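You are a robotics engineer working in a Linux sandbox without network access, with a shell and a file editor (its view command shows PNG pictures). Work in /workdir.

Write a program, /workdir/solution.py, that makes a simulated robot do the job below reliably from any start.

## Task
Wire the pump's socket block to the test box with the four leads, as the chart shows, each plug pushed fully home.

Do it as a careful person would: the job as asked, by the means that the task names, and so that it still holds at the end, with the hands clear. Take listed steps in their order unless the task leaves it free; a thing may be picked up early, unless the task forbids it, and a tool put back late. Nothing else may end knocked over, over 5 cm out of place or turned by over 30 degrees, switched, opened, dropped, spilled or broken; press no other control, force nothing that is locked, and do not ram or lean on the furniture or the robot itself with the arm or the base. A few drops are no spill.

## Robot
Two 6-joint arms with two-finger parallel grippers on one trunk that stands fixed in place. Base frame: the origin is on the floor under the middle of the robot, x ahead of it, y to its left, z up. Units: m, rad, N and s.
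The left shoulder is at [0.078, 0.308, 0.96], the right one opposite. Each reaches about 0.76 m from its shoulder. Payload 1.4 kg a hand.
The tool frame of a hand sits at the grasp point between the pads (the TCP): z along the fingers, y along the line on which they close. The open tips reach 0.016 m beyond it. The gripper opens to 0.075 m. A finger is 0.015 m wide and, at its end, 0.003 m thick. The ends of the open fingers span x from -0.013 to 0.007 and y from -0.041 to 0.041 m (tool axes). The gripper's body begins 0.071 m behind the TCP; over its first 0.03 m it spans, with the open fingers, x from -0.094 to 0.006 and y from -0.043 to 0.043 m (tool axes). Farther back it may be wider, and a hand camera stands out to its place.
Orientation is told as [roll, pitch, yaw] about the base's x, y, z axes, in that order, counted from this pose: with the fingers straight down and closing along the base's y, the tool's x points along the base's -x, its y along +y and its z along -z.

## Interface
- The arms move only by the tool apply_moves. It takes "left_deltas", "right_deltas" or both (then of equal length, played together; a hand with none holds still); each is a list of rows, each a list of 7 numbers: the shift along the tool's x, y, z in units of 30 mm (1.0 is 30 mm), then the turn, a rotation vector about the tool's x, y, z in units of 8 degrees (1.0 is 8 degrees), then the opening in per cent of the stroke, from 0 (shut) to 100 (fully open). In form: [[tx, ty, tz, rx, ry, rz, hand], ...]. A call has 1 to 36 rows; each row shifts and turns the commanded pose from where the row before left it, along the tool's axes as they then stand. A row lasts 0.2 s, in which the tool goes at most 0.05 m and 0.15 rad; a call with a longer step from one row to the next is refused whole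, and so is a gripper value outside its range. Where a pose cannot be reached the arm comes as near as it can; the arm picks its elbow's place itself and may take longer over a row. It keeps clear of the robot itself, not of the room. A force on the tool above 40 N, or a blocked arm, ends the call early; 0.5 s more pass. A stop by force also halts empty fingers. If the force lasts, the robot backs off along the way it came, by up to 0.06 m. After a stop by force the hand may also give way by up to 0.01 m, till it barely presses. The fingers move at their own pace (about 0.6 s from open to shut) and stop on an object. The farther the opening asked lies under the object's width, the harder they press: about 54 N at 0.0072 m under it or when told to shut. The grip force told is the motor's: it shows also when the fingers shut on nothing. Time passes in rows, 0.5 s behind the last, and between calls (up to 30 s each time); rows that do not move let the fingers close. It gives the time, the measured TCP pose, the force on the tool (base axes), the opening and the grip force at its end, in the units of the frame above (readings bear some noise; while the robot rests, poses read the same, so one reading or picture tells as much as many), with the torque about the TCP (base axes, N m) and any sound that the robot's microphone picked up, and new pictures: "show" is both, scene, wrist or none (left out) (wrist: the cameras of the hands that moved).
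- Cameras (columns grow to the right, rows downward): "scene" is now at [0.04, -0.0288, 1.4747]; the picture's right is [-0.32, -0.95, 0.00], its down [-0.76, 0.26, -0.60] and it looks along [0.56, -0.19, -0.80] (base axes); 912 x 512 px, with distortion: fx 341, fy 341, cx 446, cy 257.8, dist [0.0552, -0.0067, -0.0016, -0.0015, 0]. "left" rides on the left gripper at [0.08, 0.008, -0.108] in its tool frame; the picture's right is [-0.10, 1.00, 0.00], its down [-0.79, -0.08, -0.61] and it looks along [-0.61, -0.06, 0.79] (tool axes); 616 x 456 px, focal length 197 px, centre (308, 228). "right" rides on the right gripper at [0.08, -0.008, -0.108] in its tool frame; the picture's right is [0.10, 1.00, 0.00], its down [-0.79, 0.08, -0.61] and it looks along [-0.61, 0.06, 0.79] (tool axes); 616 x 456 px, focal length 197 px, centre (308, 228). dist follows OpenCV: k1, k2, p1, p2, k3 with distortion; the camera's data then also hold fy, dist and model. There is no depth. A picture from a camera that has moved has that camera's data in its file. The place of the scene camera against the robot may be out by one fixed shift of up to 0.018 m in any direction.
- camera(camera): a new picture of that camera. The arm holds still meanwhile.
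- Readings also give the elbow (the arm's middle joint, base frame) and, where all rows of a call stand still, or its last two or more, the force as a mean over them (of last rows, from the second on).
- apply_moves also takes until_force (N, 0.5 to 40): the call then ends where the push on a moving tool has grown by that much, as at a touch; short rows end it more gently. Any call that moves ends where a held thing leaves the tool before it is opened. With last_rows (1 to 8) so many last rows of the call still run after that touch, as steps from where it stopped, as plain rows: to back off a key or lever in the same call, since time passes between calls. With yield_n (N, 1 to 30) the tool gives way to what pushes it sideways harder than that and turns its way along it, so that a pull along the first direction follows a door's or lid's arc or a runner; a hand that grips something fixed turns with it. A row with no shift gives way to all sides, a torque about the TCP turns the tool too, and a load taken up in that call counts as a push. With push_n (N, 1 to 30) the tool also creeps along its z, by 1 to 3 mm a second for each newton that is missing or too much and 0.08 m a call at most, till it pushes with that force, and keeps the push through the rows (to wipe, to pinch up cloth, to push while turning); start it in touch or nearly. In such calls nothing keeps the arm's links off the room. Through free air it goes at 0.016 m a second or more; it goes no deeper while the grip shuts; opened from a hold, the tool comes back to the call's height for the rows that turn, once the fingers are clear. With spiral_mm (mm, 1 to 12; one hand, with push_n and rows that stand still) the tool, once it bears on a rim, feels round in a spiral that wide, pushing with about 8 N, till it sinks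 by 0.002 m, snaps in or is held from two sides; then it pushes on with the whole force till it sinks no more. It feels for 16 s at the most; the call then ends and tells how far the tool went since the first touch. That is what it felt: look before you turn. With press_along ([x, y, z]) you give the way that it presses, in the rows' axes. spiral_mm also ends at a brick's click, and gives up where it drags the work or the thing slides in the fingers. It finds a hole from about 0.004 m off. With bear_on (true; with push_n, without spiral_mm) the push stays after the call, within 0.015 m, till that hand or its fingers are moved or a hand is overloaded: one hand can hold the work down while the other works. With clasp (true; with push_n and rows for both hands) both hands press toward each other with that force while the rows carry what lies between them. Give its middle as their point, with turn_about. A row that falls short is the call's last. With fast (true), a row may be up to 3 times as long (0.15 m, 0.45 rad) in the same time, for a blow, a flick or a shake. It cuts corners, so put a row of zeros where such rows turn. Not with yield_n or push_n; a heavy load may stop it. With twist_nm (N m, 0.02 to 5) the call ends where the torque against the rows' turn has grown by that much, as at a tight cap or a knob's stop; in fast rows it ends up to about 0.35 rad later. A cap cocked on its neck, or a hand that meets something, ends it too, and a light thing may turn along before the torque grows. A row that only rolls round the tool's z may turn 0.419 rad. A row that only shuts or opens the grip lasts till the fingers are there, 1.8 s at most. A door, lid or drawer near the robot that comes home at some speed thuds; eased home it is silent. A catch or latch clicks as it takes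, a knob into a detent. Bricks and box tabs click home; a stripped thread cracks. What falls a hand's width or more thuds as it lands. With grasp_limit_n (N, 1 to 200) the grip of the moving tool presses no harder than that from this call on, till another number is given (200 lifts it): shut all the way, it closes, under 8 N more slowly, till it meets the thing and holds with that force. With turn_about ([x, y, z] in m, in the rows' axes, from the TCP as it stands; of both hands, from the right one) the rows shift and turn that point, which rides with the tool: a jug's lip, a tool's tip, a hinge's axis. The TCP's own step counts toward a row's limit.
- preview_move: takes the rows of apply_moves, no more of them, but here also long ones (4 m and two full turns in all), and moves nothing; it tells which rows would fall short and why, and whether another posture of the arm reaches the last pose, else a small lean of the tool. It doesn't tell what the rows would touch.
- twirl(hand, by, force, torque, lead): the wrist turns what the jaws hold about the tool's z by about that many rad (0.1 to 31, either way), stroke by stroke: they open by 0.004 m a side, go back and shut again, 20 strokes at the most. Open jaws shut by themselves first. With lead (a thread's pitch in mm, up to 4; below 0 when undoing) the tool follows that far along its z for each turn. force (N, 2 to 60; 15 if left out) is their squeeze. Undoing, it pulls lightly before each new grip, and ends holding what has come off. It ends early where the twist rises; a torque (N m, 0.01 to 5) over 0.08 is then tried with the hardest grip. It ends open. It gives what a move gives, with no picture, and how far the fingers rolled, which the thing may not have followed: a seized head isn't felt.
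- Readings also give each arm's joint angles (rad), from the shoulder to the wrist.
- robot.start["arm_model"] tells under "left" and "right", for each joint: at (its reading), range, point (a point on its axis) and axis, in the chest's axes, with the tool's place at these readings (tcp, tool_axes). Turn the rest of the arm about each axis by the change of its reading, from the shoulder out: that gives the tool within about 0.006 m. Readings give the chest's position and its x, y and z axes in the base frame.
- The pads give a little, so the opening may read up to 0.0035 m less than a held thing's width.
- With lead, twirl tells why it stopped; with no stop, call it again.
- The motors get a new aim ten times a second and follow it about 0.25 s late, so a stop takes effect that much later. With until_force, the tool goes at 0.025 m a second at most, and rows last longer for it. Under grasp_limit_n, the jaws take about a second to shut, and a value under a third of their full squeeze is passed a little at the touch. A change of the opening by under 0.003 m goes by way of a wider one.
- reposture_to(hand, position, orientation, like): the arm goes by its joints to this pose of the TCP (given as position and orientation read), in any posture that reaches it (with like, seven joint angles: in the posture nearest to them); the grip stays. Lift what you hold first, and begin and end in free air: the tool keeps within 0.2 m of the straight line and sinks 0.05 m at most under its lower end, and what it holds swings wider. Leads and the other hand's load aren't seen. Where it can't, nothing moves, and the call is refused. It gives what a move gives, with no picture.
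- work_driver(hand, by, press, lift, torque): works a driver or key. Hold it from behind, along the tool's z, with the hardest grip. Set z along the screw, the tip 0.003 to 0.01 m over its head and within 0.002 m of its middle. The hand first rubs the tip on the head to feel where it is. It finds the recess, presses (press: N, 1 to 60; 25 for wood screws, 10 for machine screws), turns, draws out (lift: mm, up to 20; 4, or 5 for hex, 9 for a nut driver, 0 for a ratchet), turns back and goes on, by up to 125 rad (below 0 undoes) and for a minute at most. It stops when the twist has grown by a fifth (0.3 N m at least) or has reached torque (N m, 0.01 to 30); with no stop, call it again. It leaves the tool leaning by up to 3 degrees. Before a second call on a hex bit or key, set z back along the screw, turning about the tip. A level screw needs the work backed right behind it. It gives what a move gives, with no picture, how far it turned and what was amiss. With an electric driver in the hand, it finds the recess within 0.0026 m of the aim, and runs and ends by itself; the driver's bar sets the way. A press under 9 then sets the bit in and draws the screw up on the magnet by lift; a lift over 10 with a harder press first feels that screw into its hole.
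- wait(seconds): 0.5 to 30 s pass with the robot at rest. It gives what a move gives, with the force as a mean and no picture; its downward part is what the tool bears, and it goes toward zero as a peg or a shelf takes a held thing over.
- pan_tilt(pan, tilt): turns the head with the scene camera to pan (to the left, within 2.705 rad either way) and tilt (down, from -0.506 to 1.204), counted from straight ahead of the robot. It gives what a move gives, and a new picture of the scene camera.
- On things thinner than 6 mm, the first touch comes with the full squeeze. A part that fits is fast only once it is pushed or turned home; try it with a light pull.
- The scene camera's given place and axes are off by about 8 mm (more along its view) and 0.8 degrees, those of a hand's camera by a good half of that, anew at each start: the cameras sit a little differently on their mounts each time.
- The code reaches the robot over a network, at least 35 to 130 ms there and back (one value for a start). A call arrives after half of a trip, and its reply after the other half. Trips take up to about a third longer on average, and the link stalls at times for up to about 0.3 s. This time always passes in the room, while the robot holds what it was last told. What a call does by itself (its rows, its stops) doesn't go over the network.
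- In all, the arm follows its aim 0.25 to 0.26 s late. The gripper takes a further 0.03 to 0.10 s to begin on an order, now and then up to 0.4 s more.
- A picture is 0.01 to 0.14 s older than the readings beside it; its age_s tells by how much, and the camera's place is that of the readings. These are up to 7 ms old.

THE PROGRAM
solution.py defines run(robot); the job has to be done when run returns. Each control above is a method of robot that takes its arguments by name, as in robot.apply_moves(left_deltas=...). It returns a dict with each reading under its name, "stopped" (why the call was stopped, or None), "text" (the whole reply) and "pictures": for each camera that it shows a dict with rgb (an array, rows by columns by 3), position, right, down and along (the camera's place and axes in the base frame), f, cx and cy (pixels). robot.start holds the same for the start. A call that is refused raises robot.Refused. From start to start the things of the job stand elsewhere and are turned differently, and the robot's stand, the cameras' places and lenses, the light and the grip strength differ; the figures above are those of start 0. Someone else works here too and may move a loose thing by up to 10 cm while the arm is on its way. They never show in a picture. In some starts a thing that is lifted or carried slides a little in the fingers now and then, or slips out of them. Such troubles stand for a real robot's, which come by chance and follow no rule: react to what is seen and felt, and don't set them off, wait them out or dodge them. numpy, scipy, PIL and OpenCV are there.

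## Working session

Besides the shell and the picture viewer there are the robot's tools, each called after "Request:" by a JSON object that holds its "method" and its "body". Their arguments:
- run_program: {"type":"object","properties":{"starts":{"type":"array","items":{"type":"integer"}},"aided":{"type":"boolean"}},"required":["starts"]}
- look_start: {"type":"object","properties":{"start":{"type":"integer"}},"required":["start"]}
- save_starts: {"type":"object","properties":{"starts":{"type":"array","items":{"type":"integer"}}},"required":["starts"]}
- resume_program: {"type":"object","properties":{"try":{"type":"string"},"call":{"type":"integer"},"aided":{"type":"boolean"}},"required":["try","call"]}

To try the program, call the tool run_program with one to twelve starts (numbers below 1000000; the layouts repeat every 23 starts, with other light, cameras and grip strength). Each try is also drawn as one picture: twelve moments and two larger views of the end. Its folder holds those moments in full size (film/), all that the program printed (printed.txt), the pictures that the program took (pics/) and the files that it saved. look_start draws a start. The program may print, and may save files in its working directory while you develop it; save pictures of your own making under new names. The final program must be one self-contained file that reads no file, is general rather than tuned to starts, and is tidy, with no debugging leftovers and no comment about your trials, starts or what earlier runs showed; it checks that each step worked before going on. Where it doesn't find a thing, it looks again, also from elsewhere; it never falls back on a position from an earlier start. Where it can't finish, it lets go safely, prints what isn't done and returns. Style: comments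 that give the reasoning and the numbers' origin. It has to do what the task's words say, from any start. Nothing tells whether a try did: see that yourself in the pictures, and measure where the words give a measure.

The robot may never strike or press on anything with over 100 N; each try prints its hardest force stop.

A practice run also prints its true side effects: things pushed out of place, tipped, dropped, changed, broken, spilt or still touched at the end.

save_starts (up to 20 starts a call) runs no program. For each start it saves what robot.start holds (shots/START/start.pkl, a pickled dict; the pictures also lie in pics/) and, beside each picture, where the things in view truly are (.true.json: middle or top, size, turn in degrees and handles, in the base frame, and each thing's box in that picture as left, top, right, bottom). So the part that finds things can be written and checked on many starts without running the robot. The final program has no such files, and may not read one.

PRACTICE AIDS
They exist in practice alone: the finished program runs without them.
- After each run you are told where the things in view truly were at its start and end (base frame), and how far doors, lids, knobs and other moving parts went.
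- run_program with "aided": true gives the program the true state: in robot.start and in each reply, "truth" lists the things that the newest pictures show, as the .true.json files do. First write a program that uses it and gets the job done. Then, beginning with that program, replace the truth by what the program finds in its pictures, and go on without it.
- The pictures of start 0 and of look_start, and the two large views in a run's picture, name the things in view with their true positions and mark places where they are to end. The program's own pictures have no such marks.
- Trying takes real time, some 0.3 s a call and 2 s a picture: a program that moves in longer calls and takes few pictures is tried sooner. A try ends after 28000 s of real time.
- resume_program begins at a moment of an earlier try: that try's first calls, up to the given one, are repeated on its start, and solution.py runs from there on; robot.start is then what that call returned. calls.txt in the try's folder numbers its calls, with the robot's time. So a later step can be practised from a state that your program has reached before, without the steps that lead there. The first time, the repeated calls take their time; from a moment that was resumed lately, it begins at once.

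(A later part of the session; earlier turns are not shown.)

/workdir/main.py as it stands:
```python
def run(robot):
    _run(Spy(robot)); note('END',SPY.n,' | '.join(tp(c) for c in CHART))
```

```bash
cd /workdir; ls; wc -l src/*.py dev.py main.py; cat build.sh
```

```text
build.sh
dev.py
devlib.py
exp1.py
exp10.py
exp11.py
exp12.py
exp13.py
exp2.py
exp3.py
exp4.py
exp5.py
exp6.py
exp7.py
exp8.py
exp9.py
exp_head.py
kin.py
lib.py
main.py
mont.py
nn.sh
pics
runs
shots
show.py
solution.py
src
src_021
src_022
src_old
start0
t1.py
t10.py
t11.py
t12.py
t13.py
t14.py
t15.py
t16.py
t17.py
t18.py
t19.py
t2.py
t20.py
t21.py
t22.py
t23.py
t24.py
t25.py
t26.py
t27.py
t28.py
t29.py
t3.py
t30.py
t31.py
t32.py
t33.py
t34.py
t35.py
t36.py
t37.py
t38.py
t39.py
t4.py
t40.py
t41.py
t42.py
t43.py
t44.py
t45.py
t46.py
t47.py
t48.py
t49.py
t5.py
t50.py
t6.py
t7.py
t8.py
t9.py
tr.py
v
  109 src/a_geom.py
  165 src/b_panel.py
   46 src/b_room.py
  298 src/c_arm.py
  167 src/c_leads.py
  203 src/d_plan.py
  432 src/e_job.py
   45 dev.py
    2 main.py
 1467 total
#!/bin/bash
cd /workdir; cat src/[a-y]_*.py dev.py $1 > solution.py; python3 -c "import solution"
```

```bash
cd /workdir; cat src/a_geom.py src/b_room.py
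```

```text
from collections import namedtuple
from functools import lru_cache
from itertools import combinations, islice, product, zip_longest

import numpy as np
import cv2
from scipy.optimize import least_squares, minimize
from scipy.spatial.transform import Rotation
from scipy.special import expit

MM = 0.001
UP = np.array([0.0, 0.0, 1.0])
inv, norm, rad = np.linalg.inv, np.linalg.norm, np.radians


def turn(vector):
    """Rotation matrix of a rotation vector."""
    return cv2.Rodrigues(np.asarray(vector, float))[0]


def turn_vector(matrix):
    return Rotation.from_matrix(matrix).as_rotvec()


def unit(v):
    return v / np.linalg.norm(v)


def frame(rotation, position):
    """A pose as a 4 x 4 matrix."""
    pose = np.eye(4)
    pose[:3, :3], pose[:3, 3] = rotation, position
    return pose


def framed(axes, position):
    """A pose from three rounded axes."""
    return frame(Rotation.from_matrix(np.transpose(axes)).as_matrix(), position)


def carry(pose, points):
    """Points given in a frame, seen from the frame in which its pose is given."""
    return np.asarray(points) @ pose[:3, :3].T + pose[:3, 3]


def shifted(pose, x=0.0, y=0.0, z=0.0):
    return frame(pose[:3, :3], pose[:3, 3] + [x, y, z])


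def nudged(pose, step):
    """The pose shifted by step[:3] and turned about its own origin by step[3:]."""
    return frame(turn(step[3:]) @ pose[:3, :3], pose[:3, 3] + step[:3])


def gap(pose, goal):
    """The step that nudges pose onto goal."""
    return np.r_[goal[:3, 3] - pose[:3, 3], turn_vector(goal[:3, :3] @ pose[:3, :3].T)]


def along(heading):
    return np.stack(np.broadcast_arrays(np.cos(heading), np.sin(heading), 0.0), -1)


def heading_of(pose):
    """Where a plug or a hand points on the bench, from the way its y axis lies."""
    return np.arctan2(-pose[0, 1], pose[1, 1])


def softened(misses):
    """Misses, in units of their noise, such that outliers pull less in a least-squares fit."""
    return (misses / (1 + (misses / 2) ** 2) ** 0.25).ravel()


def cover(corners, pixels, blur):
    """How far the convex outline round the corners covers each pixel, from 0 to 1."""
    outline = corners[cv2.convexHull(corners.astype(np.float32), returnPoints=False)[:, 0]]
    outward = (np.roll(outline, -1, 0) - outline)[:, ::-1] * [1, -1]
    outward /= norm(outward, axis=1, keepdims=True) + 1e-9
    return expit(-(outward @ pixels.T - (outward * outline).sum(1, keepdims=True)).max(0) / blur)


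class View:
    """A picture with its lens and the place from which it was taken."""

    def __init__(self, picture):
        self.rgb = picture["rgb"]
        self.pose = framed([picture["right"], picture["down"], picture["along"]], picture["position"])
        self.focal = np.array([picture["f"], picture.get("fy", picture["f"])])
        self.centre = np.array([picture["cx"], picture["cy"]]) - 0.5
        self.dist = np.array(picture.get("dist", np.zeros(5)), float)

    def pixels(self, points, pose=None):
        """Where points appear; what is behind or far beside the lens goes off the picture."""
        pose = self.pose if pose is None else pose
        local = (np.asarray(points) - pose[:3, 3]) @ pose[:3, :3]
        depth = np.maximum(local[..., 2], 1e-4)
        x, y = local[..., 0] / depth, local[..., 1] / depth
        if self.dist.any():
            k1, k2, p1, p2, k3 = self.dist
            r2 = np.minimum(x * x + y * y, 4.0)
            radial = 1 + r2 * (k1 + r2 * (k2 + r2 * k3))
            x, y = (x * radial + 2 * p1 * x * y + p2 * (r2 + 2 * x * x),
                    y * radial + 2 * p2 * x * y + p1 * (r2 + 2 * y * y))
        return np.clip(np.stack([x, y], -1) * self.focal + self.centre, -3000, 3000)

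    def sample(self, image, points):
        """The image's values at a grid of points in the room; zero off the picture."""
        at = self.pixels(points).astype(np.float32)
        return cv2.remap(image, at[..., 0], at[..., 1], cv2.INTER_LINEAR)


# ---------------------------------------------------------------- what stands on the bench
BENCH = BENCH_Z - SOCKET_Z  # the bench top in the panel frame
BENCH_EDGE = -0.228
# Boxes round the fixed things in the panel frame, measured on pictures: x from, to, y from, to, top.
FIXTURES = np.array([[0.000, 0.048, -0.165, 0.030, 0.040],    # socket block
                     [0.000, 0.073, -0.440, -0.190, 0.080],   # test box
                     [0.010, 0.060, -0.456, -0.440, -0.022],  # its bracket
                     [0.040, 0.110, -0.190, 0.000, -0.020],   # wires behind the block
                     [0.103, 0.265, -0.250, 0.047, -0.032],   # the pump's board
                     [0.135, 0.235, -0.215, 0.040, 0.085],    # its motor
                     [0.135, 0.235, -0.190, 0.020, 0.160],    # its heads
                     [0.070, 0.500, -0.410, -0.390, -0.034],  # mains cable
                     [0.300, 0.500, -0.330, 0.110, 0.400],    # chart
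                     [0.265, 0.500, 0.345, 0.520, 0.040],     # bin
                     [0.400, 0.500, -1.000, 1.000, 0.060]])   # back board


@lru_cache
def hand_balls(width):
    """Balls (x, y, z, radius in tool axes) along the edges of fingers and body, on the camera and on the wrist."""
    balls = [(0.08, 0.0, -0.108, 0.032)] + [(-0.044, 0.0, z, 0.045) for z in (-0.14, -0.18, -0.22)]
    for z, front, half in ((0.016, -0.002, width / 2 + 0.003), (-0.004, -0.023, width / 2 + 0.007),
                           (-0.024, -0.044, width / 2 + 0.011), (-0.044, -0.065, width / 2 + 0.018),
                           (-0.071, -0.094, max(0.043, width / 2 + 0.02)), (-0.101, -0.094, 0.043)):
        balls += [(x, y, z, 0.0) for x in np.linspace(front, 0.007, 5) for y in (-half, 0.0, half)]
    return np.array(balls)


def clearances(pose, balls, boxes):
    """How far the balls of a hand stay from each box; below zero inside it."""
    x, y, z = carry(pose, balls[:, :3]).T[:, :, None]
    out = np.array([np.maximum(boxes[:, 0] - x, x - boxes[:, 1]), np.maximum(boxes[:, 2] - y, y - boxes[:, 3]), z - boxes[:, 4]])
    return (norm(np.maximum(out, 0), axis=0) + np.minimum(out.max(0), 0) - balls[:, 3:]).min(0)


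def between(pose, goals, pace):
    """Poses along straight lines through the goals, at most pace apart."""
    path = []
    for goal in goals:
        step = gap(pose, goal)
        count = int(np.ceil(max(norm(step[:3]) / pace, norm(step[3:]) / min(0.12, 4 * pace), 1)))
        path += [nudged(pose, step * i / count) for i in range(1, count + 1)]
        pose = goal
    return path
```

```bash
cd /workdir; cat src/c_arm.py; cat dev.py; cat main.py
```

```text
# ---------------------------------------------------------------- the arms
FINGERS_DOWN = np.diag([-1.0, 1.0, -1.0])
JOINTS = [0, 1, 3, 4, 5, 6]  # the third of the seven readings is a dummy
STROKE = 0.075
PLAY = np.array([0.003, 0.001, 0.001, 0.001, 0.002, 0.0])  # a link trails its motor's reading by this (rad)
# Friction holds a joint this far (rad) behind its command; the shoulder by more for each m that the wrist is out.
FRICTION, SHOULDER_FRICTION = np.array([0.0035, 0.003, 0.0155, 0.0155, 0.015, 0.012]) + PLAY, 0.049
STIFFNESS = np.array([80.0, 80.0, 80.0, 10.0, 10.0, 10.0])  # N m per rad of lag
SAG = np.array([0.0, 0.025, 0.025, 0.11, 0.17, 0.0])  # unread give, in rad per m of the hand's lever about the joint
TIPS = np.array([0.003, 0.0, 0.012])  # between the fingertips, in tool axes
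HEEL = np.array([0.009, 0.0, 0.018])  # the corner of the fingertips that meets the bench
WRIST, SPAN = np.array([-0.044, 0.0, -0.166]), 0.63  # where the last two axes meet, and its farthest from the shoulder


def hand_axes(heading, tilt, roll=0.0):
    """Tool axes with the fingers leaning forward by tilt, rolled about the level heading."""
    return turn([0, 0, heading]) @ turn([roll, 0, 0]) @ turn([0, -tilt, 0]) @ FINGERS_DOWN


def finger(side, width):
    """Corners of the last 40 mm of a finger in tool axes: a wedge, as the hand's camera shows it."""
    return np.array([[x * MM, side * (width / 2 + (y + 0.2) * MM), z * MM]
                     for z, xs, thick in ((16, (-2.3, 7), 3), (-24, (-43.5, 7.7), 10)) for x in xs for y in (0, thick)])


class Chain:
    """The kinematics of one arm."""

    def __init__(self, model, chest):
        self.rest = np.array(model["at"])[JOINTS]
        self.low, self.high = np.array(model["range"])[JOINTS].T
        self.points = carry(chest, np.array(model["point"])[JOINTS])
        self.axes = np.array([unit(chest[:3, :3] @ a) for a in np.array(model["axis"])[JOINTS]])
        self.tool = chest @ framed(model["tool_axes"], model["tcp"])

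    def forward(self, angles):
        """The tool's pose and its Jacobian (shift of the TCP, then turn, in base axes)."""
        pose, points, axes = np.eye(4), [], []
        for point, axis, angle in zip(self.points, self.axes, angles - self.rest):
            points.append(carry(pose, point))
            axes.append(pose[:3, :3] @ axis)
            rotation = turn(axis * angle)
            pose = pose @ frame(rotation, point - rotation @ point)
        pose = pose @ self.tool
        return pose, np.r_[np.cross(axes, pose[:3, 3] - np.array(points)).T, np.transpose(axes)]

    def torques(self, angles, force, point):
        """The joints' torques from a force (base axes) at a point of the tool."""
        pose, jacobian = self.forward(angles)
        return jacobian.T @ np.r_[force, np.cross(pose[:3, :3] @ point, force)]

    def friction(self, angles):
        return FRICTION + SHOULDER_FRICTION * self.torques(angles, -UP, WRIST) * [0, 1, 0, 0, 0, 0]

    def sag(self, angles):
        return SAG * self.torques(angles, -UP, [0, 0, -0.14])

    def inverse(self, goal, angles):
        """Joint angles for a pose, and whether they reach it."""
        weight = np.array([1, 1, 1, 0.2, 0.2, 0.2])
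        for _ in range(40):
            pose, jacobian = self.forward(angles)
            miss, jacobian = gap(pose, goal) * weight, jacobian * weight[:, None]
            if norm(miss) < 5e-5:
                break
            step = jacobian.T @ np.linalg.solve(jacobian @ jacobian.T + 1e-5 * np.eye(6), miss)
            angles = np.clip(angles + step * min(1, 0.4 / np.abs(step).max()), self.low, self.high)
        return angles, norm(miss) < 1e-3


class Arm:
    """One arm with its camera. Poses are true ones in the panel frame, commands are in the robot's terms."""

    def __init__(self, robot, side):
        self.robot, self.side, self.sign = robot, side, 1 if side == "left" else -1
        start = robot.start
        self.chain = Chain(start["arm_model"][side], framed(start["chest axes"], start["chest position"]))
        self.base, self.offsets, self.trim = np.eye(4), np.zeros(6), np.eye(4)
        self.command, self.bias, self.heard, self.other = None, np.zeros(6), "", None
        self.take(start)
        self.mount = inv(self.reading) @ View(start["pictures"][side]).pose
        self.opening, self.cargo, self.ahead = STROKE, np.zeros((0, 4)), 0.0
        self.sightings, self.fitted = [], np.zeros(15)

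    def take(self, reply):
        self.reply = reply
        self.heard += "".join(line for line in reply["text"].splitlines() if line.startswith("heard"))
        axes = Rotation.from_euler("xyz", reply[self.side + "_orientation"]).as_matrix() @ FINGERS_DOWN
        self.reading = frame(axes, reply[self.side + "_position"])
        if self.command is None or reply["stopped"]:  # a stop puts both arms' commands about where their tools are
            self.command, self.load = self.reading, np.zeros(6)
        motors = self.chain.inverse(self.reading, np.array(reply[self.side + "_joint angles"])[JOINTS])[0]
        lead = self.chain.inverse(self.command, motors)[0] - motors - self.bias
        self.angles = motors - PLAY * np.clip(2 * lead / self.chain.friction(motors), -1, 1)
        self.width, self.squeeze = reply[self.side + "_width"], reply[self.side + "_grasp_force"]

    def place(self, angles):
        return self.trim @ self.base @ self.chain.forward(angles + self.offsets + self.chain.sag(angles))[0]

    @property
    def pose(self):
        return self.place(self.angles)

    def solve(self, goal, angles):
        angles, reached = self.chain.inverse(inv(self.trim @ self.base) @ goal, angles + self.offsets)
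        return angles - self.offsets - self.chain.sag(angles - self.offsets), reached

    def posture(self, goal, bend=0.6):
        """Joint angles for a pose with some travel to spare, or None; the elbow is straight at 0.43 rad."""
        wrist = carry(inv(self.base) @ goal, WRIST) - self.chain.points[0]
        if norm(wrist) > SPAN:
            return None
        swing = -np.arctan2(wrist[1], wrist[0])
        angles, reached = self.solve(goal, np.array([swing, 0.6, 1.8, 0.3, 1.57, swing + heading_of(goal)]))
        spare = np.minimum(angles - self.chain.low, self.chain.high - angles).min()
        return angles if reached and angles[2] > bend and spare > 0.08 else None

    def rows(self, commands, most=(0.049, 0.145)):
        """The rows of apply_moves that lead from the present command through these, each within most (m, rad)."""
        rows, pose = [], self.command
        for command in commands:
            leap = gap(pose, command)
            for left in range(int(max(norm(leap[:3]) / most[0], norm(leap[3:]) / most[1])), -1, -1):
                following = nudged(pose, gap(pose, command) / (left + 1))
                step = inv(pose) @ following
                rows.append([*(step[:3, 3] / 0.03), *(turn_vector(step[:3, :3]) / rad(8)), 100 * self.opening / STROKE])
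                pose = following
        return np.array(rows).tolist()

    def reaches(self, commands):
        outline = self.rows(commands[::-1 - len(commands) // 30][::-1], (1.0, 3.0))
        return "short" not in self.robot.preview_move(**{self.side + "_deltas": outline})["text"]

    def send(self, commands, load):
        """Runs commands, and tells whether they all ran. load is the lag that the last one holds in store."""
        for first in range(0, len(commands), 24):
            batch = commands[first:first + 24]
            rows = self.rows(batch)
            self.command, self.load = batch[-1], load
            for row in range(0, len(rows), 36):
                self.take(self.robot.apply_moves(**{self.side + "_deltas": rows[row:row + 36]}))
                if self.reply["stopped"]:
                    self.other.take(self.reply)
                    return False
                if "out of reach" in self.reply["text"]:
                    self.regain()
                    return False
        return True

    def regain(self):
        """A row that falls short leaves the command unknown; a move by the joints to where the tool is sets it anew."""
        position, orientation, like = (self.reply[self.side + name] for name in ("_position", "_orientation", "_joint angles"))
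        self.command = None
        try:
            self.take(self.robot.reposture_to(hand=self.side, position=position, orientation=orientation, like=like))
        except self.robot.Refused:
            self.take(self.reply)

    def routes(self, goal, boxes):
        """Ways to goal that stay clear of the boxes, the shortest first, as lists of poses.

        They run straight in the joints, so all of a way is within reach, and slowly near a box.
        """
        balls, last = np.r_[hand_balls(max(self.opening, self.width)), self.cargo], self.posture(goal)
        if last is None:
            return
        least = np.minimum(clearances(self.pose, balls, boxes), clearances(goal, balls, boxes)).clip(None, 0.015) - 0.003

        @lru_cache(None)
        def leg(angles, end):
            angles, path, rooms = np.array(angles), [], np.zeros(1)
            while np.abs(end - angles).max() > 1e-6:
                angles = angles + (end - angles) * min(1, np.clip(1.5 * rooms.min(), 0.025, 0.08) / np.abs(end - angles).max())
                path.append(self.place(angles))
                rooms = clearances(path[-1], balls, boxes)
                if (rooms < least).any():
                    return None
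            return path

        def corners(pose):
            poses = [shifted(pose, x=-back, z=rise) for back, rise in product((0.0, 0.06, 0.12, -0.06), (0.02, 0.06, 0.11, 0.17))]
            return [tuple(angles) for angles in map(self.posture, poses) if angles is not None]

        first, last = tuple(self.angles), tuple(last)
        if leg(first, last) is not None:
            yield leg(first, last) or [goal]
        ways = list(product([first], [first, *corners(self.pose)], [last, *corners(goal)], [last]))[1:]
        for _, out, back, _ in sorted(ways, key=lambda way: norm(np.diff(way, axis=0), axis=1).sum()):
            if all(leg(*ends) is not None for ends in ((first, out), (back, last), (out, back))):
                yield leg(first, out) + leg(out, back) + leg(back, last)

    def travel(self, goal, boxes, pace=0.049):
        """Goes to goal through free air, and tells whether it got there. A lasting miss is learned as a bias."""
        for path in islice(self.routes(goal, boxes), 0, 24, 3):
            commands = self.plan(path, pace, np.zeros(6))
            if self.reaches(commands):
                arrived = self.send(commands, np.zeros(6))
                if arrived:
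                    self.bias = np.clip(self.bias + 0.4 * (self.solve(goal, self.angles)[0] - self.angles), -0.03, 0.03)
                return arrived
        return False

    def plan(self, goals, pace, load):
        """Commands that lead the tool along straight lines through the goals, ahead of friction and by load more.

        A joint that goes on keeps the lead that it has now. One that turns back starts with too
        little, so that small corrections close in from one side.
        """
        angles, commands, friction = self.angles, [], self.chain.friction(self.angles)
        lead = self.chain.inverse(self.command, angles + self.load)[0] - angles - self.bias - self.load
        lead, mark = np.clip(lead, -friction - 0.012, friction + 0.012), angles
        path = between(self.pose, goals, pace)
        path += path[-1:] * (int(np.abs(load - self.load).max() / 0.04) - len(path))
        for i, pose in enumerate(path, 1):
            angles = self.solve(pose, angles)[0]
            way, friction = np.sign(angles - mark) * (np.abs(angles - mark) > 0.001), self.chain.friction(angles)
            extra = (np.maximum(lead * way, 0.75 * friction) - friction) * np.exp(-np.abs(angles - mark) / 0.1)
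            lead, mark = np.where(way == 0, [lead, mark], [way * (friction + extra), angles])
            commands.append(self.chain.forward(angles + lead + self.bias + self.load + (load - self.load) * i / len(path))[0])
        return commands + commands[-1:]

    def move(self, *goals, pace=0.01, push=(0.0, 0.0, 0.0), at=(0.0, 0.0, 0.0)):
        """Goes straight through the goals and ends with a push (N) at a point in tool axes.

        The joints are springs. To push without turning the hand, each is led by the lag that its
        share of the force needs.
        """
        angles = self.solve(goals[-1], self.angles)[0] + self.offsets
        load = self.chain.torques(angles, self.base[:3, :3].T @ push, at) / STIFFNESS
        commands = self.plan(goals, pace, load)
        small = max(norm(gap(self.command, command)[:3]) for command in commands) < 0.025
        return (small or self.reaches(commands)) and self.send(commands, load)

    def settle(self, goal, within):
        """Goes to a nearby goal in free air, and makes up what friction leaves over, to within (m, by axis)."""
        for _ in range(4):
            if not self.move(goal):
                return False
            step = gap(self.pose, goal)
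            if (np.abs(step[:3] @ turn([0, 0, heading_of(goal)])) < within).all() and norm(step[3:]) < 0.03:
                break
        return True

    def grip(self, opening):
        self.opening = opening
        return self.send([self.command], self.load)

    def look(self):
        view = View(self.robot.camera(camera=self.side)["pictures"][self.side])
        view.pose = self.pose @ self.mount
        return view

    def find_mount(self, view, mount):
        """The camera's place on the hand, corrected by the outlines of the fingertips against the bench."""
        green = view.rgb[..., 1].astype(float) - view.rgb[..., 0]
        leads = cv2.dilate(np.uint8((np.ptp(view.rgb, axis=2) > 35) & (view.rgb.argmax(2) != 1)), np.ones((5, 5)))
        step = np.zeros(6)
        for radius, blur in ((30, 3), (16, 1), (16, 0.5)):
            disc = np.mgrid[-radius:radius + 1, -radius:radius + 1].reshape(2, -1).T
            windows = []
            for side in (1, -1):
                tip = view.pixels([0.003, side * (self.width / 2 + 0.002), 0.009], nudged(mount, step))
                pixels = disc[norm(disc, axis=1) < radius] + tip.round().astype(int)
                pixels = pixels[leads[pixels[:, 1], pixels[:, 0]] == 0]
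                values = green[pixels[:, 1], pixels[:, 0]]
                low, high = np.percentile(values, [3, 70])
                windows.append((finger(side, self.width), pixels, 1 - np.clip((values - low) / (high - low), 0, 1.1)))

            def misfit(x):
                misses = [(cover(view.pixels(corners, nudged(mount, x)), pixels, blur) - seen) / 0.3
                          for corners, pixels, seen in windows]
                return np.concatenate([*misses, x[:3] / 0.005, x[3:] / 0.008])

            step = least_squares(misfit, step, x_scale=0.005, diff_step=1e-3, max_nfev=15).x
        return nudged(mount, step)

    def calibrate(self, base, mount):
        """Fits the base's place, the joints' offsets and the camera's turn to all sightings of the panel.

        The fingertips fix the camera's mount but for a small turn about them.
        """
        spread = np.r_[0.03, 0.03, 0.008, 0.01, 0.015, 0.04, [0.04] * 6, [0.008] * 3]
        bent = [angles + self.chain.sag(angles) for angles, *_ in self.sightings]

        def misfit(x):
            self.base, self.offsets = nudged(base, x[:6]), x[6:12]
            self.mount = frame(turn(x[12:]), TIPS - turn(x[12:]) @ TIPS) @ mount
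            misses = [x / spread]
            for angles, (_, view, model, seen) in zip(bent, self.sightings):
                miss = view.pixels(model, self.base @ self.chain.forward(angles + self.offsets)[0] @ self.mount) - seen
                # Play in the joints shifts a whole picture by half a pixel; a landmark's own noise is less.
                misses += [softened(miss.mean(0) / 0.5), softened((miss - miss.mean(0)) / 0.15)]
            return np.concatenate(misses)

        self.fitted = least_squares(misfit, self.fitted, x_scale=spread, method="lm").x
        misfit(self.fitted)


import pickle as _pk
np.set_printoptions(precision=1,suppress=True,linewidth=200)
D=np.radians; K6=np.r_[[1000]*3,[57.3]*3]
class Spy:
    def __init__(s,robot):
        s._r=robot; s.start=robot.start; s.Refused=robot.Refused; s.n=0; s.truth=[]
        s.f=open('log.pkl','wb'); _pk.dump(('start',{},robot.start),s.f); globals()['SPY']=s
    def __getattr__(s,name):
        def call(**kw):
            r=getattr(s._r,name)(**kw); s.n+=1
            if r.get('truth'): s.truth=r['truth']
            extra=[l for l in r['text'].split('\n') if name=='apply_moves' and (not any(l.startswith(p) for p in('time','left','right','chest','head','stops so')) or 'reach' in l)]
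            if extra: note('      !',[l[:150] for l in extra])
            _pk.dump((name,kw,{k:v for k,v in r.items() if k!='pictures'}),s.f); s.f.flush(); return r
        return call
def note(*a):
    with open('notes.txt','a') as f: print(SPY.n,*a,file=f)
def st(A,tag,goal=None):
    note(tag,'pos',A.pose[:3,3]*1000,'cmd-pos',gap(A.reading,A.command)*K6,'' if goal is None else f'goal-pos {gap(A.pose,goal)*K6}','F',np.array(A.reply[A.side+'_wrist_force']),'w',A.width,'sq',A.squeeze)
def true_plugs(colour,y0):
    return [(np.array(t['centre'])-[.491,y0,.785]-.008*along(D(t['yaw']+90)),D(t['yaw']+90),t['tilt']) for t in SPY.truth if t['name']==colour+' plug']
def pp(pose): return '(%.0f,%.0f,%.0f h%.0f)'%(*(pose[:3,3]*1000),np.degrees(heading_of(pose)))
def _true(colour):
    if 'y0' not in SPY.__dict__: SPY.y0=np.mean([inv(a.base)[1,3] for a in JOB.arms])
    return true_plugs(colour,SPY.y0)
def tp(colour): return ' '.join('(%.0f,%.0f,%.0f h%.0f t%d)'%(*(c*1000),np.degrees((h+np.pi)%(2*np.pi)-np.pi),t) for c,h,t in _true(colour))
def in_hand(arm,colour):
    T=_true(colour)
    if not T: return ''
    p=(arm.pose@HELD)[:3,3]; c,h,t=min(T,key=lambda x:norm(x[0]-p))
    return '(%.1f,%.1f,%.1f t%d) rel (%.1f,%.1f,%.1f)'%(*(c*1000),t,*((c-p)*1000))
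import sys as _sys, time as _time
def keep(view,tag,arm):
    with open('shots.pkl','ab') as f: _pk.dump((SPY.n,tag,arm.side,view.__dict__,arm.pose,dict(JOB.faces.filled),SPY.truth),f)
    return view
_sight=Job.sight
def _keep_sight(self,view):
    f=_sys._getframe(1); keep(view,f.f_code.co_name+' '+str(f.f_locals.get('colour','')),self.active); return _sight(self,view)
Job.sight=_keep_sight
_init=Job.__init__
def _job_init(self,robot): _init(self,robot); globals()['JOB']=self
Job.__init__=_job_init
_run=run
def run(robot):
    _run(Spy(robot)); note('END',SPY.n,' | '.join(tp(c) for c in CHART))
```

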